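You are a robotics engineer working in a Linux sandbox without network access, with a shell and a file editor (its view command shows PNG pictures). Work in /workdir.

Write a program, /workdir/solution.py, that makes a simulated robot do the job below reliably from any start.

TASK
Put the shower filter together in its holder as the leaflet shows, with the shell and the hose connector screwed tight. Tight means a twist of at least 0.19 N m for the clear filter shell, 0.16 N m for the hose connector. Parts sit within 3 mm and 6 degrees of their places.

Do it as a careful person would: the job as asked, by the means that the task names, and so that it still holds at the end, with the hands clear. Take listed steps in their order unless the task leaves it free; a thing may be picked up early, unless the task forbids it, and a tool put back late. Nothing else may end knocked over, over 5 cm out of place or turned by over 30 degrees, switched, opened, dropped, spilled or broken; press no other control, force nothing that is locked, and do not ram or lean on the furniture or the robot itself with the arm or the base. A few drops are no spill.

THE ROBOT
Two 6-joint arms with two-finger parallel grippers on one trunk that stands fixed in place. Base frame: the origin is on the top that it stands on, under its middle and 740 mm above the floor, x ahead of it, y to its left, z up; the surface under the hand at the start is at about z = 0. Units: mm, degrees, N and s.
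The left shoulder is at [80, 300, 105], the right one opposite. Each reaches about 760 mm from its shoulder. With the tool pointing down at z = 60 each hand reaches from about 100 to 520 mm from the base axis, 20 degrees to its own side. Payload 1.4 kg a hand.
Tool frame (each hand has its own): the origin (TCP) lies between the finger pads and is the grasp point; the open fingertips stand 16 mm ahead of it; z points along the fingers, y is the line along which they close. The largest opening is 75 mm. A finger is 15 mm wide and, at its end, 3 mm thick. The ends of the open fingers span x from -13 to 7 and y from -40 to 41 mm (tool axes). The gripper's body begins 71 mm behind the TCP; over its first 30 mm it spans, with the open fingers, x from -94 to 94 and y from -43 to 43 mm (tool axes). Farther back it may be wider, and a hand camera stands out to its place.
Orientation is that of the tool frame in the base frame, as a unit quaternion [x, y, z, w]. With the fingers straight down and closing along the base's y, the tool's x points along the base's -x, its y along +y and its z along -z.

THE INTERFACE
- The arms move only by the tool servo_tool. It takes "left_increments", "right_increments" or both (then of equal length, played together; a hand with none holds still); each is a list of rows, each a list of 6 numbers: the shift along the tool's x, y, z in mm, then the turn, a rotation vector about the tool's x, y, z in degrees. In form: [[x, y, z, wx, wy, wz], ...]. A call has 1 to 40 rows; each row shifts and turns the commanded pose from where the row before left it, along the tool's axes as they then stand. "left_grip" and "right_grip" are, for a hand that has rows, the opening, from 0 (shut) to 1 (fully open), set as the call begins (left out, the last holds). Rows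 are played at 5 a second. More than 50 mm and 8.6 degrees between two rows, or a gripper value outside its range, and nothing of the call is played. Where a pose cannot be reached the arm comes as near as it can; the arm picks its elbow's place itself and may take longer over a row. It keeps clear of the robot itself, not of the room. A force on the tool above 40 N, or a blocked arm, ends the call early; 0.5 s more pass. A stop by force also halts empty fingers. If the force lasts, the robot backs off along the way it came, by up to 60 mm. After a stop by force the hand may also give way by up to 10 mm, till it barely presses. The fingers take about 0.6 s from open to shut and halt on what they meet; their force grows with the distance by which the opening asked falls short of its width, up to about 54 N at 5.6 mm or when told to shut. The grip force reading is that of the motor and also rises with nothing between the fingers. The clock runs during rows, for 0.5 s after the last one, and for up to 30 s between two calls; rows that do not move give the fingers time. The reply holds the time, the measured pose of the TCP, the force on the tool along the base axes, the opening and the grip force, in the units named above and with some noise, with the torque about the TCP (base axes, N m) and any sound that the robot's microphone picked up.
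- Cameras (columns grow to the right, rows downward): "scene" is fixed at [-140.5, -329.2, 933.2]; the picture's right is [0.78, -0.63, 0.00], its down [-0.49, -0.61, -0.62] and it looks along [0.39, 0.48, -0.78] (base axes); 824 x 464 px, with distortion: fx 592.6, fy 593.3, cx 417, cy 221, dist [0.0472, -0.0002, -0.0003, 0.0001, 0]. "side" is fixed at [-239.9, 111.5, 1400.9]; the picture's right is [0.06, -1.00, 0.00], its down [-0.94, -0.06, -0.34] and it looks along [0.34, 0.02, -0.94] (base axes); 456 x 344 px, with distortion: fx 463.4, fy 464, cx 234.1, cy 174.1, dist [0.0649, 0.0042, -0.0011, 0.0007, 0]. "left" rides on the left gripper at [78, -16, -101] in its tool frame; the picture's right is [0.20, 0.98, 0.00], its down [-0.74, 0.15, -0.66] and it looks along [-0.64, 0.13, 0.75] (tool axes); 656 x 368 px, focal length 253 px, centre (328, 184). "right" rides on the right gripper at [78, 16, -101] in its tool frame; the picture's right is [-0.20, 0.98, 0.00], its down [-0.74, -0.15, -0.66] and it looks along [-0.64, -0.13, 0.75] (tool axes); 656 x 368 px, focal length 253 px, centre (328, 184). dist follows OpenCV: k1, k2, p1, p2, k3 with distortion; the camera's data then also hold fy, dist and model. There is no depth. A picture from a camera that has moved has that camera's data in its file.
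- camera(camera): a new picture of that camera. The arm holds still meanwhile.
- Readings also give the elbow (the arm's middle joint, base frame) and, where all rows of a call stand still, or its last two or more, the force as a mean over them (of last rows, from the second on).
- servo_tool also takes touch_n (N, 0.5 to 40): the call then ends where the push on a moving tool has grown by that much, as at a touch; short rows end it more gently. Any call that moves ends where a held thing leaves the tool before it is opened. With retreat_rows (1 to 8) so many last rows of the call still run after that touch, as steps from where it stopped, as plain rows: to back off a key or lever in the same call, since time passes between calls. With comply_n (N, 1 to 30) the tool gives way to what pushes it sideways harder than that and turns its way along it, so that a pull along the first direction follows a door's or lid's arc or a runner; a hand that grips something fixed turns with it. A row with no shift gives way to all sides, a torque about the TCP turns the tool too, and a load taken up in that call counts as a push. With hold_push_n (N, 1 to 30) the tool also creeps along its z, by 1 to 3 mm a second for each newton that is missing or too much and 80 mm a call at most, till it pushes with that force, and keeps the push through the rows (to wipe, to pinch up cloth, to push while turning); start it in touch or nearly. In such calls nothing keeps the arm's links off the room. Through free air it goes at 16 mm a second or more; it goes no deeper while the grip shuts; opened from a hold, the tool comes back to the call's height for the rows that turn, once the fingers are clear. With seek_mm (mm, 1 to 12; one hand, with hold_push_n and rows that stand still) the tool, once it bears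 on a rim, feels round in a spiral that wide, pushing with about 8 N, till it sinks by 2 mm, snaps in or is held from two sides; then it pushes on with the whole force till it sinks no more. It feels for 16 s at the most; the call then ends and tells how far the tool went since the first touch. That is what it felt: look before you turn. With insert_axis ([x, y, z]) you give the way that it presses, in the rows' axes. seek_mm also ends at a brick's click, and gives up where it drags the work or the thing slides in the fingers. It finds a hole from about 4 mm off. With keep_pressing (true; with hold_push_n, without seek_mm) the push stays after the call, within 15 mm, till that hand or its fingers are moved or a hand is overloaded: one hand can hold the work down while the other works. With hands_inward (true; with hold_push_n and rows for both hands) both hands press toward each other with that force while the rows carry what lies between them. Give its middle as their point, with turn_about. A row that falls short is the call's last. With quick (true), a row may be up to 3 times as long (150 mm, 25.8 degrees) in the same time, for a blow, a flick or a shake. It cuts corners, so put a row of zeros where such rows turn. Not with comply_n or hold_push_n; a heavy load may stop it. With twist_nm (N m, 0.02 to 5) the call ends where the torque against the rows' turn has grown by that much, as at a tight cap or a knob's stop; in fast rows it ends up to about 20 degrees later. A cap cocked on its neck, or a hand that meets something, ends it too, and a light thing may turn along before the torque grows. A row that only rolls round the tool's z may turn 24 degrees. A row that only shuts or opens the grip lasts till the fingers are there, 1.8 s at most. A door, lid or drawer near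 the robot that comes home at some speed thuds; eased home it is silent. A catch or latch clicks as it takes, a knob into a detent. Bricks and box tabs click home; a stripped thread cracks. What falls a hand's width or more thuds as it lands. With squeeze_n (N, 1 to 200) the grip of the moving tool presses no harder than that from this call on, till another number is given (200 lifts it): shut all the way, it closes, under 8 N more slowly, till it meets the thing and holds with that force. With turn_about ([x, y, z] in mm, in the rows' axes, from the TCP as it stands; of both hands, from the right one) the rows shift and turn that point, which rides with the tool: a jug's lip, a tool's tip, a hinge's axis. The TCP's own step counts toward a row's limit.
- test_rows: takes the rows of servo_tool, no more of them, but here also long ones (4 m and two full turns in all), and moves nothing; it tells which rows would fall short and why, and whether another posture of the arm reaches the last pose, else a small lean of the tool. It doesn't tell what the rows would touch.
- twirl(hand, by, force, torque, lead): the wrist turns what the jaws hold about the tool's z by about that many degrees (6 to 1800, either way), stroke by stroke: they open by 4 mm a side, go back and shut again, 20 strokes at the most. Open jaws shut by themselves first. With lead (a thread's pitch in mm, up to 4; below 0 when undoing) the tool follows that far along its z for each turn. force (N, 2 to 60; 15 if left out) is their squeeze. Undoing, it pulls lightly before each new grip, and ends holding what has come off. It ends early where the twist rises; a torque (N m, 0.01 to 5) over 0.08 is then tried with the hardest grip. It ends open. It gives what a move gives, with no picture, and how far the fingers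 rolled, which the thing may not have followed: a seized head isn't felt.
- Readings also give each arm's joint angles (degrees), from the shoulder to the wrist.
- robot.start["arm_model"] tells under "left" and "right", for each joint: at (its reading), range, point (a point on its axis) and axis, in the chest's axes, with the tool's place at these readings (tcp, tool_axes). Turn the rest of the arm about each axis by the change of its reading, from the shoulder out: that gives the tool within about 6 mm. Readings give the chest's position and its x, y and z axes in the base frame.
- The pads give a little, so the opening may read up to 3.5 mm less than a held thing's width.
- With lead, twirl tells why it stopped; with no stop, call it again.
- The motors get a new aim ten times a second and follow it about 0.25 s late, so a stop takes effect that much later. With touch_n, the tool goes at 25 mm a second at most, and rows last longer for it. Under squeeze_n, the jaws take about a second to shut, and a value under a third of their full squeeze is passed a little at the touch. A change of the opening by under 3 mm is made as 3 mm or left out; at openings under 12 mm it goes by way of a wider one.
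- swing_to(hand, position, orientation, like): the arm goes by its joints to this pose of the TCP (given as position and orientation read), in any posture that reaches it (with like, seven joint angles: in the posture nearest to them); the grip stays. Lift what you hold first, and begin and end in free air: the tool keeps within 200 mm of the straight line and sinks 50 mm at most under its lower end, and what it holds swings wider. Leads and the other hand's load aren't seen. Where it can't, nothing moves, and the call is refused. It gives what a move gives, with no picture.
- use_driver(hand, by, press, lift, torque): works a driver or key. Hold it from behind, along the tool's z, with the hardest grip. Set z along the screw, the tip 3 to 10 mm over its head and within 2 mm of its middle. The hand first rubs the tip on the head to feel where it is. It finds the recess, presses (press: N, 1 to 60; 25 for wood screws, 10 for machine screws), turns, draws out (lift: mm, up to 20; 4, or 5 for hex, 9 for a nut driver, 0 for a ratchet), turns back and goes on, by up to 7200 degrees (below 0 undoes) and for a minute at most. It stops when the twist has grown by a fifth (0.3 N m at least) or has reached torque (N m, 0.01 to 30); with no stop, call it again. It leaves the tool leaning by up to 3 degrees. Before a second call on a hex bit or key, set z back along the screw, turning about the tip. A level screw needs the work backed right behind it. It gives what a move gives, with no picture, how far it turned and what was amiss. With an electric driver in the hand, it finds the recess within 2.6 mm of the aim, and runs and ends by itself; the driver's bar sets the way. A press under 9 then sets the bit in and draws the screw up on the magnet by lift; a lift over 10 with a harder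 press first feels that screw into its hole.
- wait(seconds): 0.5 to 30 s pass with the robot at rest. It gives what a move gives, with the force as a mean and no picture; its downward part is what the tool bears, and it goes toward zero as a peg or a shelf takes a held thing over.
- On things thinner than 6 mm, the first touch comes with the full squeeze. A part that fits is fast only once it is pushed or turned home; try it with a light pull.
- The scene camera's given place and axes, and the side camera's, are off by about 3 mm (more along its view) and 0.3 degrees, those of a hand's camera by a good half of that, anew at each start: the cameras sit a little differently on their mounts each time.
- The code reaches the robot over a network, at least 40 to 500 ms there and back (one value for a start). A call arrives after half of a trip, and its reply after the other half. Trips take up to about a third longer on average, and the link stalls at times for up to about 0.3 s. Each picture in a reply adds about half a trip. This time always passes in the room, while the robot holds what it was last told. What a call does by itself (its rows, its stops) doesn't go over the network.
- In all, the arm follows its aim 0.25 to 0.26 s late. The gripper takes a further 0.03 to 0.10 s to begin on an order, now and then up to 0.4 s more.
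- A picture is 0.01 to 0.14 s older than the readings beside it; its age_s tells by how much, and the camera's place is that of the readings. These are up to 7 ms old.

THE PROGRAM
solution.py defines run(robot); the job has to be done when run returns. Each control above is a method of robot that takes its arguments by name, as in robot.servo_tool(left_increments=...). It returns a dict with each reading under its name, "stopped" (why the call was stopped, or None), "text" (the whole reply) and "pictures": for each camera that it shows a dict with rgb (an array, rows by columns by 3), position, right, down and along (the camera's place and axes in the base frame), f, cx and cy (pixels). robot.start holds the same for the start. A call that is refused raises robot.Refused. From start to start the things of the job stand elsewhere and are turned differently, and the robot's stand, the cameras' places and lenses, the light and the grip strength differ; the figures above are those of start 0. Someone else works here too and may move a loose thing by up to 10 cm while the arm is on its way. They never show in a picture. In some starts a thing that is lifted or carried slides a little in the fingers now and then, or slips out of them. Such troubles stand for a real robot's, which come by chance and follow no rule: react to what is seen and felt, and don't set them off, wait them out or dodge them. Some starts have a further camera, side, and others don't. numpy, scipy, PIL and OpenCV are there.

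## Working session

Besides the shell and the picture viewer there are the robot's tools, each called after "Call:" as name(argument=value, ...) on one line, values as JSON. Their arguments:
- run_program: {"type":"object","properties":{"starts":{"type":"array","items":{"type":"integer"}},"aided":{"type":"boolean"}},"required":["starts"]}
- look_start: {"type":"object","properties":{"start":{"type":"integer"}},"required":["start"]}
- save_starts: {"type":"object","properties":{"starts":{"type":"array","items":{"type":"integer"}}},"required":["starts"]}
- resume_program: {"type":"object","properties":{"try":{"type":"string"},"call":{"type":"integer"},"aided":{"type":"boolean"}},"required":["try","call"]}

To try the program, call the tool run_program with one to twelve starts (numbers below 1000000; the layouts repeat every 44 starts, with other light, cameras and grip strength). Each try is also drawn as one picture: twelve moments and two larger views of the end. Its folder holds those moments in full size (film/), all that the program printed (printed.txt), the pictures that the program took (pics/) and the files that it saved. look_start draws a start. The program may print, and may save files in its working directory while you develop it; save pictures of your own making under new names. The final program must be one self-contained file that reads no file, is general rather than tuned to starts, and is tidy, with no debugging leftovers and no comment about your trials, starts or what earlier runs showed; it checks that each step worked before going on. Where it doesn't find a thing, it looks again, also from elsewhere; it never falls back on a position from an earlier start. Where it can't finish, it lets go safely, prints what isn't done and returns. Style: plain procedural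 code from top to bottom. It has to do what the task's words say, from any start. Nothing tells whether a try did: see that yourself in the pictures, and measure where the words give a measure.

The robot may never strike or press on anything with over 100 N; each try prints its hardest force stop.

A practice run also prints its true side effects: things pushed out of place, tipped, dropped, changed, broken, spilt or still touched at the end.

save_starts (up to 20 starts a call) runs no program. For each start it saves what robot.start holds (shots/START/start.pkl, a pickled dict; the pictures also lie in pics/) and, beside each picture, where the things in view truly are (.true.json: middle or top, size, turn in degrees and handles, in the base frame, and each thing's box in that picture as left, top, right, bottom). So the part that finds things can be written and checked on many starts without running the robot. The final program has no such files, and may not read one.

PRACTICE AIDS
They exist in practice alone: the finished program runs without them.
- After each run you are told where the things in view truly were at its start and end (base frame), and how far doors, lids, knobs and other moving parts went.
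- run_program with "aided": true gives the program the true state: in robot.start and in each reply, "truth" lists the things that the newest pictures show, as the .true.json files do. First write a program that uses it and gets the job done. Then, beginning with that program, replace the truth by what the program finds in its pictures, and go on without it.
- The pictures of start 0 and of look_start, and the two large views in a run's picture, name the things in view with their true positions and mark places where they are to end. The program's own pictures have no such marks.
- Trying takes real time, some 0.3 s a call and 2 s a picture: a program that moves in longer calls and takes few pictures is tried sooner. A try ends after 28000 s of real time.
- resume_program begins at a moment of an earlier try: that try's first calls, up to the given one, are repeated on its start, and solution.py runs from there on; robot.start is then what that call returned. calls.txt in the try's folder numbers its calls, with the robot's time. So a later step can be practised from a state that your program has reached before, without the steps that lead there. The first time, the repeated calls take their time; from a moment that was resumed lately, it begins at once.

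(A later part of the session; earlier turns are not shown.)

```bash
cd /workdir && wc -l lib/*.py && cat lib/b_things.py && cat lib/c_motion.py
```

```text
  164 lib/a_kin.py
  132 lib/b_things.py
  219 lib/c_motion.py
  303 lib/d_vision.py
  382 lib/e_find.py
  638 lib/f_job.py
 1838 total
# ---------------------------------------------------------------- the things of the job

def shape(solids, rings, walls, leans=(), **more):
    """A turned thing along its z: solids (r, z0, z1), rings (z, r, points, tone) and walls (r, z0, z1, points, tone).

    The tone is 1 where the inner side of an edge is the brighter one, -1 where it is the darker one, else 0.
    """
    return SimpleNamespace(solids=solids, rings=rings, walls=walls, leans=leans, radius=max(s[0] for s in solids),
                           height=max(s[2] for s in solids), **more)


BENCH = np.array([[-370.0, -700.0], [480.0, 700.0]])  # From the holder, which is screwed to it; walls stand beyond it.
PLATE = np.array([49.8, 64.75, 10.0])
LEAFLET = np.array([96.5, 210.0, 265.0])
SHAPES = {
    "holder": shape([(35.5, 10, 28), (29.2, 28, 47.7), (25.3, 47.7, 60)],
                    [(10, 35.5, 24, -1), (28, 35.5, 32, 1), (47.7, 29.2, 32, 1), (60, 25.3, 48, 1), (60, 22.1, 48, -1)],
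                    [(35.5, 10, 28, 3, -1), (29.2, 28, 47.7, 4, 0), (25.3, 47.7, 60, 3, 0)]),
    "strainer": shape([(21, 0, 5), (6.2, 5, 28)],
                      [(0, 21, 32, 0), (5, 21, 40, 0), (5, 17.8, 32, 0), (28, 5.8, 20, 1)], [(6.1, 5, 28, 8, 0)],
                      hold=19.0, width=12.5, seat=50.0, gates=[(60.0, "holder", 0.6)], squeeze=25, leans=(25, 50)),
    "core": shape([(12.8, 0, 75)], [(0.2, 12.7, 32, -1), (74.8, 12.7, 32, 0), (75, 7, 20, -1)], [(12.7, 0, 75, 20, -1)],
                  hold=50.0, width=26.0, seat=55.0, gates=[(78.0, "strainer", 0.6)], squeeze=25),
    "sleeve": shape([(20.5, 0, 75)], [(0, 20.5, 40, 0), (75, 20.5, 40, 1), (75, 14.2, 28, -1)], [(20.5, 0, 75, 20, 0)],
                    hold=48.0, width=41.0, seat=55.0, gates=[(130.0, "core", 0.9), (60.0, "holder", 1.3)], squeeze=20),
    "shell": shape([(29.1, 0, 83.5), (29, 83.5, 87), (27, 87, 89), (9.2, 89, 100), (8, 100, 101)],
                   [(0, 29.2, 56, 0), (83.5, 29, 48, 0), (87, 29.1, 48, 0), (89, 27.1, 48, 0), (99.9, 9.5, 20, 0), (101, 8.1, 20, 0)],
                   [(29.15, 0, 48, 14, 1), (29.35, 52, 83, 10, 1), (9.3, 90, 100, 4, 0)],
                   hold=58.0, width=59.0, seat=50.0, gates=[(130.0, "sleeve", 1.5), (60.0, "holder", 0.7)], squeeze=35,
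                   pitch=3.0, thread=9.0, running=25, tight=0.5),
    "connector": shape([(14.7, 0, 17.1), (12.45, 17.1, 19.3), (9.45, 19.3, 33.9), (8.2, 33.9, 35.2)],
                       [(0, 14.75, 20, 0), (17.1, 14.75, 36, 1), (19.3, 12.5, 28, -1), (33.9, 9.5, 28, 1), (35.2, 6, 40, -1)],
                       [(14.8, 0, 15.7, 5, 0), (9.5, 21.5, 33.3, 5, 0)],
                       hold=14.5, width=30.0, seat=139.0, gates=[(151.0, "shell", 0.6)], squeeze=30,
                       leans=(22,), pitch=1.8, thread=10.0, running=35, tight=0.42),
}
PARTS = ["strainer", "core", "sleeve", "shell", "connector"]
SCREWED = PARTS[3:]


# ---------------------------------------------------------------- keeping clear

FINGER_BALLS = np.array([(-11, 1.5, 14, 2), (5, 1.5, 14, 2), (-23, 3, 0, 4), (6, 2.5, 0, 3), (-41, 6, -20, 7),
                         (-18, 5, -20, 6), (5, 4, -20, 5), (-58, 8, -40, 10), (-30, 9, -40, 10), (2, 8, -40, 9),
                         (-76, 11, -62, 14), (-52, 12, -61, 14), (-27, 12, -60, 14), (-2, 13, -60, 14)], float)
PALM_BALLS = np.array([(x, y, -83, 14) for x in (-80, -55, -30, -5) for y in (-38, -13, 13, 38)]
                      + [(-44, 0, -118, 33), (-44, 0, -160, 35), (15, 0, -122, 9), (45, 0, -112, 12)], float)
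WRIST_BALLS = np.array([(58, 0, -74, 41), (52, 0, -20, 40), (0, 0, 0, 44)], float)
FOREARM_BALLS = np.array([(10, 0, 5, 52), (20, 0, 55, 48), (80, 0, 58, 40), (135, 0, 60, 38), (190, 0, 60, 40)], float)
MAST_BALLS = np.array([(0, 0, 10, 52), (0, 0, 60, 40)] + [(-0.3 * z, 0, 60 + z, 27) for z in range(30, 580, 30)]
                      + [(-120, 0, 670, 60), (-130, 0, 770, 58)], float)


def arm_balls(hand, q, opening, load=None):
    """Balls that cover the hand, the forearm and a load (name, pose in the tool): their middles and radii."""
    _, elbow, wrist, tool = arm_points(hand, q)
    finger = FINGER_BALLS + [0, opening / 2, 0, 0]
    balls = [finger, finger * [1, -1, 1, 1], PALM_BALLS, [(79, -16 * SIDE[hand], -101, 18)]]
    if load:
        for r, z0, z1 in SHAPES[load[0]].solids:
            rim = apply(load[1] @ spin(np.arange(0, 360, 45)), np.outer(np.linspace(z0, z1, 3), UP) + [r - 1, 0, 0])
            balls.append(np.c_[rim.reshape(-1, 3), np.ones(24)])
    balls = np.vstack(balls)
    forearm = apply(frame(elbow, turn(2, q[..., 0]) @ turn(1, q[..., 1] + q[..., 2])), FOREARM_BALLS[:, :3])
    return (np.concatenate([apply(tool, balls[:, :3]), apply(wrist, WRIST_BALLS[:, :3]), forearm], -2),
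            np.r_[balls[:, 3], WRIST_BALLS[:, 3], FOREARM_BALLS[:, 3]])


def stand_balls(hand, q):
    """Balls that cover an arm's foot and upper arm."""
    shoulder, elbow, _, _ = arm_points(hand, q)
    balls = [(*foot(hand)[:2], z, 48) for z in (30, 70)]
    return np.array(balls + [(*p, 44) for p in np.linspace(shoulder, elbow, 7)])


def distance_to(name, pose, points):
    p = (points - pose[:3, 3]) @ pose[:3, :3]
    out, z = np.hypot(p[..., 0], p[..., 1]), p[..., 2]
    if name == "leaflet":
        face = (-p[..., 0] - LEAFLET[0] + 0.506 * z) / np.hypot(1, 0.506)
        sides = [(face, p[..., 0] - LEAFLET[0], np.abs(p[..., 1]) - LEAFLET[1], z - LEAFLET[2])]
    else:
        sides = [(out - r, z0 - z, z - z1) for r, z0, z1 in SHAPES[name].solids]
    if name == "holder":
        sides.append((np.abs(p[..., 0]) - PLATE[0], np.abs(p[..., 1]) - PLATE[1], z - PLATE[2] - 2))
    return np.min([norm(np.maximum(s, 0), axis=0) + np.minimum(np.max(s, 0), 0) for s in sides], 0)


def berth(name):
    """The extra room that a thing gets: the leaflet and the open stack in the holder topple easily."""
    return 12.0 if name == "leaflet" or name in job.seated[1:] and "shell" not in job.seated else 0.0


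def bench():
    """The corners of the bench's top, as far as they are known."""
    return BENCH + job.things["holder"][:2, 3] if "holder" in job.things else np.array([[-200.0, -900.0], [800.0, 900.0]])


def clearance(hand, q, opening, load=None, close=(), planned=False):
    """The least distance of the arm from the table, the walls, the things and the rest of the robot.

    It may come close to what is named in close; with "fingertips" there, these may wedge in beside anything.
    For a move that is only planned, the other arm counts as parked.
    """
    middles, radii = arm_balls(hand, np.nan_to_num(q), opening, load)
    gaps = np.minimum(middles[..., 2] + (6.0 if "table" in close else 0.0), (bench()[1] + 45 - middles[..., :2]).min(-1))
    wedge = np.zeros(len(radii))
    wedge[[*range(7), *range(len(FINGER_BALLS), len(FINGER_BALLS) + 7)]] = 22.0 * ("fingertips" in close)
    for name, pose in job.things.items():
        allowed = 8.0 if name in close else wedge * (name not in job.seated) - berth(name)
        gaps = np.minimum(gaps, distance_to(name, pose, middles) + allowed)
    other = other_hand(hand)
    posture = parked(other) if planned else true_joints(other)
    robot = np.vstack([MAST_BALLS[:14], stand_balls(other, posture), stand_balls(hand, posture)[:2] - [0, 0, 0, 8],
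                       np.column_stack(arm_balls(other, posture, FULL_OPENING))[::-1][:25]])
    squares = (middles ** 2).sum(-1)[..., None] + (robot[:, :3] ** 2).sum(1) - 2 * middles @ robot[:, :3].T
    gaps = np.minimum(gaps, (np.sqrt(np.abs(squares)) - robot[:, 3] - 5).min(-1))
    gaps = np.minimum(gaps, norm(np.maximum(np.abs(np.abs(middles - [60, 0, 0]) - [0, 300, 0]) - [22, 98, 46], 0), axis=-1) - 16)
    shoulder, elbow, _, _ = arm_points(hand, np.nan_to_num(q))
    for share in (0, 0.2, 0.4, 0.6):
        own = norm(middles[..., :-5, :] - (shoulder + share * (elbow - shoulder))[..., None, :], axis=-1) - 50
        gaps[..., :-5] = np.minimum(gaps[..., :-5], own)
    gaps = (gaps - radii).min(-1)
    for barred in job.arms[hand].barred:
        gaps = np.minimum(gaps, norm(np.nan_to_num(q - barred) * [1, 1, 1, 0.6, 0.6, 0.2], axis=-1) - 3)
    return gaps


def other_hand(hand):
    return "left" if hand == "right" else "right"


# ---------------------------------------------------------------- moving

# How far the command has to lead each joint against its friction, rising and falling.
USUAL_DRAG = np.array([[0.42, 0.9, 0.75, 0.95, 0.8, 0.8], [-0.42, -0.9, -1.25, -0.95, -0.8, -0.8]])
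PAD_MIDDLE = np.array([-3.0, 0.0, 8.0])
LIFTED = np.array([0.0, 5.0, -10.0, -15.0, 0.0, 0.0])
RAISED = np.array([0.0, -22.0, -8.0, -12.0, 0.0, 0.0])


def take_readings(reply):
    job.reply = reply
    for hand, arm in job.arms.items():
        q = read_joints(reply, hand)
        arm.heading = np.where(np.abs(q - arm.q) > 0.06, np.sign(q - arm.q), arm.heading)
        arm.q, arm.opening = q, reply[hand + "_grip_width"]


def stay(hand):
    """Makes the arm's present pose the commanded one, which a stop leaves unknown."""
    arm, q = job.arms[hand], job.arms[hand].q
    try:
        take_readings(job.robot.swing_to(hand=hand, position=job.reply[hand + "_position"], like=job.reply[hand + "_joint angles"],
                                         orientation=job.reply[hand + "_orientation"]))
        arm.aim, arm.astray = q, False
    except job.robot.Refused:
        pass


def command(hand, aims, opening=None, **options):
    """Plays commanded joint angles, a row each. Returns why the robot stopped early, or None."""
    arm = job.arms[hand]
    rows = []
    for a, b in zip([arm.aim, *aims], aims):
        for count in range(2, 200):
            poses = tool_pose(hand, np.linspace(a, b, count))
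            steps = nudge_of(inv(poses[:-1]) @ poses[1:])
            if norm(steps[:, :3], axis=1).max() < 48 and norm(steps[:, 3:], axis=1).max() < 8.3:
                break
        rows += steps.tolist()
    if opening is not None:
        options[hand + "_grip"] = float(np.clip(opening / FULL_OPENING, 0, 1))
    for first in range(0, len(rows), 40):
        take_readings(job.robot.servo_tool(**{hand + "_increments": rows[first:first + 40]}, **options))
        stopped = job.reply["stopped"]
        if stopped:
            arm.aim, arm.astray = arm.q, True
            if arm.load or "left the tool" not in stopped:
                return stopped
            return command(hand, aims[norm(aims - arm.q, axis=1).argmin():], None, **options)
        if "out of reach" in job.reply["text"]:
            arm.barred.append(true_joints(hand))
            arm.aim, arm.astray = arm.q + np.where(arm.heading > 0, *USUAL_DRAG), True
            return "the %s arm does not get any farther" % hand
    arm.aim = aims[-1]
    return None


def follow(hand, path, free=True, rest=3, **options):
    """Leads the arm through true joint angles. In free air it also learns the joints' friction."""
    arm = job.arms[hand]
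    if free and arm.astray:
        stay(hand)
    at, heading, aims = arm.q, arm.heading, []
    for q in path:
        step = q - at - joint_error(hand, q, heading)
        if aims and np.abs(step).max() < 0.04:
            aims.append(aims[-1])
            continue
        moving = np.abs(step) > 0.04
        heading = np.where(moving, np.sign(step), heading)
        at = np.where(moving, q - joint_error(hand, q, heading), at)
        aims.append(at + np.where(moving, np.where(heading > 0, *arm.drag), arm.drag.mean(0)))
    aims = np.clip(aims + aims[-1:] * rest, LOW + 0.8, HIGH - 0.8)
    stopped = command(hand, aims, **options)
    if free and not stopped:
        for way, sign in enumerate((1, -1)):
            lead = np.clip(arm.aim - arm.q, USUAL_DRAG[way] - 1.5, USUAL_DRAG[way] + 1.5)
            arm.drag[way] += 0.6 * (moving & (heading == sign)) * (lead - arm.drag[way])
    return stopped


def go(hand, path, **options):
    """Follows a path that has to be free."""
    stopped = follow(hand, path, **options)
    if stopped:
        raise Trouble(stopped)


def slopes_at(hand, point):
    """How a point that rides with the tool moves for each degree of each joint."""
    q = true_joints(hand)
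    places = apply(tool_pose(hand, q + 0.01 * np.eye(7, 6)), point[None])[:, 0]
    return (places[:6] - places[6]).T / 0.01


def aside(hand, point, place):
    """The way from a point that rides with the tool to a place, and its slopes: z counts along the shoulder's sweep."""
    slopes, shear = slopes_at(hand, point), np.eye(3)
    shear[:2, 2] = -slopes[:2, 1] / slopes[2, 1]
    return shear @ (place - apply(true_tool(hand), point[None])[0]), shear @ slopes


def trim(hand, point, place, within, deep=1.5):
    """Brings a point that rides with the tool to a place: sideways by the wrist, up and down by the shoulder.

    A joint that is to move only a little takes a run-up, for from rest it would stick or jump.
    """
    limit = norm(aside(hand, point, place)[0][:2]) + 5
    for _ in range(8):
        error, slopes = aside(hand, point, place)
        if norm(error[:2]) < within and abs(error[2]) < deep or norm(error[:2]) > limit:
            break
        step = np.zeros(6)
        step[3:5] = np.linalg.lstsq(np.vstack([slopes[:2, 3:5], 0.2 * np.eye(2)]), np.r_[error[:2], 0, 0], rcond=None)[0]
        step = np.where(np.abs(step) * norm(slopes[:2], axis=0) < 0.5 * within, 0, step.clip(-2.5, 2.5))
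        left = error[2] - slopes[2] @ step
        step[1] = np.clip(left / slopes[2, 1], -2.5, 2.5) if abs(left) > 0.9 * deep else 0
        run_up = np.where(np.abs(step) < 0.6, -0.7 * np.sign(step), 0)
        run_up[1] = min(step[1], 0) - 0.6 if step[1] and step[1] < 0.6 else 0
        go(hand, true_joints(hand) + ([run_up] * 3 + [step] if run_up.any() else [step]))


def lifted(hand, q, height):
    """The posture from which the shoulder alone lowers the tool by that height."""
    return q - np.eye(6)[1] * np.degrees(height / norm(tool_pose(hand, q)[:2, 3] - foot(hand)[:2]))


def settle(hand, goal, within):
    """Corrects the arm till its pads are that many mm from where the goal puts them."""
    if np.abs(goal - true_joints(hand)).max() > 0.5:
        go(hand, [goal])
    place = apply(tool_pose(hand, goal), PAD_MIDDLE[None])[0]
    print("   settle", round(norm(place - apply(true_tool(hand), PAD_MIDDLE[None])[0]), 1))
    if norm(place - apply(true_tool(hand), PAD_MIDDLE[None])[0]) > 15:
        go(hand, [lifted(hand, true_joints(hand), 25.0)], free=False)
        raise Trouble("something holds the %s hand up" % hand)
    trim(hand, PAD_MIDDLE, place, within)


def joint_line(hand, corners, pace=1.0):
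    """Joint angles in short steps from the first corner through the others."""
    path = []
    for a, b in zip(corners[:-1], corners[1:]):
        places = tool_pose(hand, np.linspace(a, b, 9))[:, :3, 3]
        steps = max(norm(np.diff(places, axis=0), axis=1).max() * 8 / 28, np.abs(b - a).max() / 7,
                    (abs(b[0] - a[0]) + abs((b - a)[1:4].sum()) + np.abs(b - a)[4:].sum()) / 7.5) / pace
        path.extend(np.linspace(a, b, int(steps) + 2)[1:])


def straight_line(hand, pose, step):
    start = true_tool(hand)
    change = nudge_of(inv(start) @ pose)
    steps = int(max(norm(change[:3]) / step, norm(change[3:]) / 5)) + 1
    path = joints_for(hand, start @ nudge(np.outer(np.arange(1, steps + 1) / steps, change)))
    if joint_room(hand, path).min() < -1:
        raise Trouble("the arm does not reach along its way")
    return path


def glide(hand, pose, step=10.0, within=None, **options):
    """Moves the tool in a straight line."""
    path = straight_line(hand, pose, step)
    go(hand, path, **options)
    if within:
        settle(hand, path[-1], within)


def detours(hand, q):
    """Postures over the given one by which the arm can leave it or come to it."""
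    raised = RAISED + [q[0], 0, 0, 0, 0.5 * q[4], q[5]]
    above = joints_for(hand, rise(45.0) @ tool_pose(hand, q))
    lift = [above] if joint_room(hand, above) > 2 else []
    return [[], lift, [q + 0.3 * (raised - q)], lift + [q + 0.6 * (raised - q)], lift + [raised],
            lift + [raised, RAISED + [q[0], 0, 0, 0, 0, 0]]]


def travel(hand, goal, opening=None, within=None):
    """Moves the arm to true joint angles by the shortest way that keeps clear of everything."""
    arm, start = job.arms[hand], true_joints(hand)
    paths = [joint_line(hand, [start, *leave, *come[::-1], goal], 0.6 if arm.load else 1.0)
             for leave in detours(hand, start) for come in detours(hand, goal)]
    best, least = None, np.inf
    for path in sorted(paths, key=len):
        fine = np.vstack([np.linspace(a, b, 2, endpoint=False) for a, b in zip([start, *path], path)] + [goal])
        gaps = clearance(hand, fine, max(arm.opening, opening or 0), arm.load)
        places = tool_pose(hand, fine)[:, :3, 3]
        gone = np.r_[0, norm(np.diff(places, axis=0), axis=1).cumsum()]
        wanted = np.minimum(25.0, np.minimum(gaps[0] + 0.15 * gone, gaps[-1] + 0.15 * (gone[-1] - gone)) - 3)
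        lack = max((wanted - gaps).max(), 0) + 10 * max(min(gaps[0], gaps[-1], 5) - gaps.min() - 3, 0)
        away = [norm(places[:, :2] - places[end, :2], axis=1) + places[end, 2] - 12 for end in (0, -1)]
        lack += 0.1 * max((np.minimum(np.minimum(*away), 160 if arm.load else 130) - places[:, 2]).max(), 0)
        if lack < least:
            best, least = path, lack
        if lack == 0:
            break
    if least > 45:
        raise Trouble("no free way for the %s arm" % hand)
    go(hand, best, opening=opening)
    if within:
        settle(hand, goal, within)


def parked(hand):
    return RAISED + [45 * SIDE[hand], 0, 0, 0, 0, 0]


def park(hand):
    if np.abs(true_joints(hand) - parked(hand)).max() > 8:
        travel(hand, parked(hand))


def set_grip(hand, opening, squeeze=200, rows=4):
    """Works the fingers while the arm rests."""
    arm = job.arms[hand]
    command(hand, np.tile(arm.q + arm.drag.mean(0), (rows, 1)), opening, squeeze_n=squeeze)
    return arm.opening
```

```bash
cd /workdir && cat lib/a_kin.py && cat build.py && cat devp/wrap.py devp/hook.py devp/noside.py edit.py
```

```text
"""Puts the shower filter together in its holder and screws the shell and the hose connector tight."""
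from itertools import accumulate, chain, islice
from types import SimpleNamespace

import cv2
import numpy as np
from numpy.linalg import inv, norm
from scipy.optimize import least_squares
from scipy.spatial.transform import Rotation

job = SimpleNamespace()


class Trouble(Exception):
    """A step did not work."""


# ---------------------------------------------------------------- geometry of the arms

SIDE = {"left": 1.0, "right": -1.0}
UP = np.array([0.0, 0.0, 1.0])
DOWNWARD = np.diag([-1.0, 1.0, -1.0])
UPPER_ARM, FOREARM, WRIST_DROP = 264.0, np.array([245.0, 0.0, 60.0]), 74.0
WRIST_TO_TCP = np.array([44.0, 0.0, 166.3])
LOW = np.array([-148.0, -88.0, -88.0, -178.0, -88.0, -118.0])
HIGH = np.array([148.0, 118.0, 85.0, -2.0, 88.0, 118.0])
FULL_OPENING = 75.0


def turn(axis, degrees):
    """Rotation matrices about the axis 0, 1 or 2."""
    angle = np.radians(np.asarray(degrees, float))
    i, j = (axis + 1) % 3, (axis + 2) % 3
    m = np.zeros(angle.shape + (3, 3))
    m[..., axis, axis] = 1.0
    m[..., i, i] = m[..., j, j] = np.cos(angle)
    m[..., j, i] = np.sin(angle)
    m[..., i, j] = -np.sin(angle)
    return m


def frame(place=(0, 0, 0), axes=np.eye(3)):
    place, axes = np.asarray(place, float), np.asarray(axes, float)
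    m = np.zeros(np.broadcast_shapes(place.shape[:-1], axes.shape[:-2]) + (4, 4))
    m[..., :3, :3], m[..., :3, 3], m[..., 3, 3] = axes, place, 1.0
    return m


def spin(degrees):
    return frame(axes=turn(2, degrees))


def rise(height):
    return frame(np.multiply.outer(height, UP))


def nudge(x):
    """The pose of a shift (mm) and a rotation vector (degrees)."""
    return frame(x[..., :3], Rotation.from_rotvec(x[..., 3:6], degrees=True).as_matrix())


def nudge_of(pose):
    return np.concatenate([pose[..., :3, 3], Rotation.from_matrix(pose[..., :3, :3]).as_rotvec(degrees=True)], -1)


def heading_of(pose):
    return np.degrees(np.arctan2(-pose[0, 1], pose[1, 1]))


def apply(pose, points):
    return points @ np.swapaxes(pose[..., :3, :3], -1, -2) + pose[..., None, :3, 3]


def foot(hand):
    return np.array([60.0, 300.0 * SIDE[hand], 105.0])


def arm_points(hand, q):
    """Shoulder, elbow, the wrist's pose and the tool's pose for one or many sets of joint angles."""
    q = np.asarray(q, float)
    swing = turn(2, q[..., 0])
    shoulder = foot(hand) + 20.0 * swing[..., 0]
    elbow = shoulder + UPPER_ARM * (swing @ turn(1, q[..., 1]))[..., 2]
    wrist = elbow + swing @ turn(1, q[..., 1] + q[..., 2]) @ FOREARM
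    pitch = swing @ turn(1, q[..., 1] + q[..., 2] + q[..., 3])
    axes = pitch @ turn(0, q[..., 4]) @ turn(2, q[..., 5]) @ DOWNWARD
    return shoulder, elbow, frame(wrist, pitch), frame(wrist - WRIST_DROP * pitch[..., 2] + axes @ WRIST_TO_TCP, axes)


def tool_pose(hand, q):
    return arm_points(hand, q)[3]


def joints_for(hand, pose, stretch=0.96):
    """Joint angles for tool poses; nan where the elbow would be straighter or more folded than the stretch allows."""
    axes = pose[..., :3, :3]
    centre = pose[..., :3, 3] - axes @ WRIST_TO_TCP - foot(hand)
    swing = np.degrees(np.arctan2(centre[..., 1], centre[..., 0]))
    m = turn(2, -swing) @ axes @ DOWNWARD
    pitch = np.arctan2(m[..., 0, 2], m[..., 2, 2])
    lean = np.degrees(np.arcsin(np.clip(-m[..., 1, 2], -1, 1)))
    roll = np.degrees(np.arctan2(m[..., 1, 0], m[..., 1, 1]))
    out = np.hypot(centre[..., 0], centre[..., 1]) - 20.0 + WRIST_DROP * np.sin(pitch)
    up = centre[..., 2] + WRIST_DROP * np.cos(pitch)
    fore = norm(FOREARM)
    cosine = np.clip((out ** 2 + up ** 2 - UPPER_ARM ** 2 - fore ** 2) / (2 * UPPER_ARM * fore), -1, 1)
    bend = np.arccos(np.where(np.abs(cosine) <= stretch, cosine, np.nan))
    shoulder = np.degrees(np.arctan2(out, up) - np.arctan2(fore * np.sin(bend), UPPER_ARM + fore * np.cos(bend)))
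    elbow = np.degrees(bend - np.arctan2(FOREARM[0], FOREARM[2]))
    return np.stack([swing, shoulder, elbow, np.degrees(pitch) - shoulder - elbow, lean, roll], -1)


def levers(hand, q):
    """How strongly the arm's weight bears on each joint."""
    shoulder, elbow, wrist, tool = arm_points(hand, q)
    swing, joint = turn(2, q[..., 0]), wrist[..., :3, 3]
    weight = tool[..., :3, 3] + tool[..., :3, :3] @ [-35.0, 0.0, -100.0]
    out, across = swing[..., 0], swing[..., 1]
    return np.stack([0 * q[..., 0], ((joint - shoulder) * out).sum(-1) / 300, ((joint - elbow) * out).sum(-1) / 300,
                     ((weight - joint) * out).sum(-1) / 100, ((weight - joint) * across).sum(-1) / 100,
                     tool[..., 2, 1]], -1)


# What an arm's readings get wrong: joint offsets, sag, play and the camera's seat, with their likely spread.
USUAL_ERRORS = np.array([[0, 0, 0, 0, 0, 0], [0, 0.2, -0.2, 0.7, -0.1, 0],
                         [-0.15, -0.1, -0.04, -0.04, -0.03, -0.1], [0, 0, 0, 0, 0, 0]])
ERROR_SPREAD = np.array([[1.0, 1.0, 1.2, 2.5, 2.5, 3.0], [0.01, 0.4, 0.4, 0.3, 0.4, 0.3],
                         [0.05, 0.1, 0.05, 0.05, 0.04, 0.08], [1.5, 1.5, 2.5, 0.2, 0.2, 0.2]])


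def joint_error(hand, q, heading, errors=None):
    """True minus read joint angles."""
    offset, sag, play, _ = job.arms[hand].errors if errors is None else errors
    return offset + sag * levers(hand, q) + play * heading


def true_joints(hand):
    arm = job.arms[hand]
    return arm.q + joint_error(hand, arm.q, arm.heading)


def true_tool(hand):
    return tool_pose(hand, true_joints(hand))


def joint_room(hand, q):
    """Degrees left to the nearest joint stop; negative beyond it."""
    read = q - job.arms[hand].errors[0]
    return np.nan_to_num(np.minimum(read - LOW, HIGH - read).min(-1), nan=-99.0)


def read_pose(reply, hand):
    return frame(reply[hand + "_position"], Rotation.from_quat(reply[hand + "_orientation"]).as_matrix())


def read_joints(reply, hand):
    """The joint angles that agree best with the rounded joint and pose readings."""
    a, side = reply[hand + "_joint angles"], SIDE[hand]
    q = np.array([-side * a[0], a[1], a[3] - 90, a[4] - 90, side * (a[5] - 90), side * a[6]])
    here, scale = inv(tool_pose(hand, q)), np.array([0.1, 0.1, 0.1, 0.05, 0.05, 0.05])
    slopes = nudge_of(here @ tool_pose(hand, q + 0.03 * np.eye(6))) / scale
    return q + 0.03 * np.linalg.solve(slopes @ slopes.T + np.eye(6), slopes @ (nudge_of(here @ read_pose(reply, hand)) / scale))


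import sys,glob
files=sorted(glob.glob('/workdir/lib/[a-z]_*.py'))
extra=sys.argv[1:]
src=''.join(open(f).read() for f in files)+''.join('\n\n'+open(f).read() for f in extra)
open('/workdir/solution.py','w').write(src.rstrip()+'\n')
print(len(src.splitlines()),'lines')
_run = run
_detect = detect
def detect(name, views):
    p, sc = _detect(name, views)
    print('  detect', name, 'pic', NPIC[0], [v.camera for v in views], '%.2f' % sc, None if p is None else (middle_of(name, p).round(), p[:3, 2].round(1)), [(t['centre'], t['tilt']) for n, t in TRUTH.items() if NAMES.get(n, n) == name])
    return p, sc
def _traced(f):
    def g(*a, **k):
        print('  >>', f.__name__, [x for x in a if isinstance(x, (str, bool))], 'call', len(REC))
        return f(*a, **k)
    return g
for _n in 'take put_down seat screw recover find inspect review_stack learn_arm let_go'.split(): globals()[_n] = _traced(globals()[_n])
def run(robot):
    w = Wrap(robot)
    try: _run(w)
    except Exception: print(traceback.format_exc()[-1200:])
    print('  errors', {h: a.errors[0].round(1) for h, a in job.arms.items()}, job.things.get('holder', np.eye(4))[:3, 3], job.shift[:3, 3])
    pickle.dump(dict(snap=SNAP, rec=REC, fits=FITS, start={k: v for k, v in robot.start.items() if k != 'pictures'}), open('log.pkl', 'wb'))
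PATIENCE = 2
def save_state():
    os.makedirs('state', exist_ok=True)
    open('state/%d.pkl' % (len(REC) + BASE), 'wb').write(slim())
BASE = 0
def _saving(f):
    def g(*a, **k):
        save_state(); print('  STATE', len(REC) + BASE, a)
        return f(*a, **k)
    return g
_assemble = assemble
_recover = recover
def recover():
    _recover()
    if len(job.troubles) > 6: job.troubles += ['x'] * PATIENCE
fetch = _saving(fetch); screw = _saving(screw); seat = _saving(seat)
def resume(robot, rundir, call, then):
    global BASE
    BASE = call
    vars(job).update(pickle.load(open('/workdir/runs/%s/state/%d.pkl' % (rundir, call), 'rb')))
    job.robot = Wrap(robot); job.reply = dict(robot.start); job.reply.setdefault('time', 0)
    try: then()
    except Exception: print(traceback.format_exc()[-1200:])
    pickle.dump(dict(snap=SNAP, rec=REC, fits=FITS), open('log.pkl', 'wb'))
import pickle, time, sys, os, traceback
np.set_printoptions(precision=2, suppress=True, linewidth=200)
LOG = open('log.txt', 'w')
_print = print
def print(*a):
    _print('%6.1f' % (job.reply['time'] if hasattr(job, 'reply') else 0), *a, file=LOG); LOG.flush()
    if a and isinstance(a[0], str) and not a[0].startswith(' '): _print(*a)
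SNAP = {}; REC = []; FITS = []; NPIC = [0]
class Wrap:
    def __init__(s, r): s.r = r; s.start = r.start; s.Refused = r.Refused
    def __getattr__(s, k):
        def f(**kw):
            out = getattr(s.r, k)(**kw)
            REC.append((k, kw, {a: b for a, b in out.items() if a != 'pictures'}))
            if k == 'camera':
                NPIC[0] = len(REC)
                SNAP[len(REC)] = slim()
                for t in out.get('truth', []): TRUTH[t['name']] = t
            if out.get('stopped') or 'out of reach' in out.get('text', '') or 'ound' in out.get('text', '') or 'hear' in out.get('text', ''): print('  REPLY', len(REC), out.get('stopped'), [l for l in out['text'].split('\n') if not l.startswith(('left_', 'right_', 'chest', 'time'))])
            return out
        return f
TRUTH = {}
def overlay(view, name, poses, others, size=330):
    uvs = [traced(view, name, p, others)[1] for p in poses]
    al = np.vstack(uvs + [pixels(view, apply(inv(view.pose) @ poses[-1], np.zeros((1, 3)))).clip(0, 300)][:0 if len(uvs[-1]) else 1])
    h, w = view.free.shape
    if not len(al): al = np.array([[0, 0], [w, h]])
    lo = np.maximum(al.min(0) - 12, 0).astype(int); hi = np.minimum(al.max(0) + 12, [w, h]).astype(int)
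    sc = size / max(hi - lo)
    im = cv2.resize(np.ascontiguousarray(view.rgb[lo[1]:hi[1], lo[0]:hi[0], ::-1]), None, fx=sc, fy=sc, interpolation=cv2.INTER_CUBIC)
    for k, uv in enumerate(uvs):
        for p in (uv - lo + .5) * sc - .5: cv2.circle(im, (int(round(p[0])), int(round(p[1]))), 1, (0, 0, 255) if k == len(uvs) - 1 else (0, 255, 0), -1)
    return im
_locate = locate
def locate(view, name, expected, spread, reach, trials=None, others=None):
    fit = _locate(view, name, expected, spread, reach, trials, others)
    oth = dict(in_view() if others is None else others)
    FITS.append(dict(pic=NPIC[0], name=name, camera=view.camera, vpose=view.pose, free=np.packbits(view.free), expected=expected, spread=spread, reach=reach, trials=trials, others=oth, pose=fit.pose, support=fit.support, caller=sys._getframe(1).f_code.co_name))
    print('  fit', len(FITS) - 1, 'pic', NPIC[0], view.camera, FITS[-1]['caller'], name, 'sup %.2f' % fit.support, fit.points, nudge_of(inv(expected) @ fit.pose).round(1), 'at', fit.pose[:3, 3].round(1))
    return fit
def dump():
    pickle.dump(dict(rec=REC, fits=FITS), open('log.pkl', 'wb'))
NAMES = {'filter strainer': 'strainer', 'carbon core': 'core', 'pleated sleeve': 'sleeve', 'clear filter shell': 'shell', 'hose connector': 'connector'}
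def truepose(t):
    if t['name'] == 'leaflet': return frame([*t['centre'][:2], 0], turn(2, t['yaw'] + 90))
    if t['tilt'] < 5: return frame([*t['centre'][:2], 0])
    R = turn(2, t['yaw'] + 180) @ turn(1, 90)
    return frame(np.array(t['centre']) - R[:, 2] * SHAPES[NAMES[t['name']]].height / 2, R)

def slim():
    d = {a: b for a, b in vars(job).items() if a not in ('robot', 'reply')}
    d['arms'] = {h: SimpleNamespace(**{k: (SimpleNamespace(lens=v.lens, free=v.free) if k == 'open_view' else v) for k, v in vars(a).items()}) for h, a in job.arms.items()}
    return pickle.dumps(d)
_prepare = prepare
def prepare(robot):
    _prepare(robot)
    job.cameras = ['scene']
def sub(f,a,b):
    f='/workdir/lib/'+f if not f.startswith(('/','devp')) else f
    s=open(f).read(); assert s.count(a)==1,(f,s.count(a),a); open(f,'w').write(s.replace(a,b))
def func(f,name,new):
    """replace a top-level function"""
    import re
    f='/workdir/lib/'+f
    s=open(f).read(); m=re.search(r'^def %s\(.*?(?=^\S|\Z)'%name,s[s.index('def %s('%name):],re.S|re.M)
    i=s.index('def %s('%name); rest=s[i:]; k=re.search(r'\n\n\n(?=\S)',rest)
    j=i+(k.start() if k else len(rest.rstrip('\n')))
    if new.strip(): s=s[:i]+new.strip('\n')+s[j:]
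    else: s=s[:i]+s[j+3:]
    open(f,'w').write(s)
```

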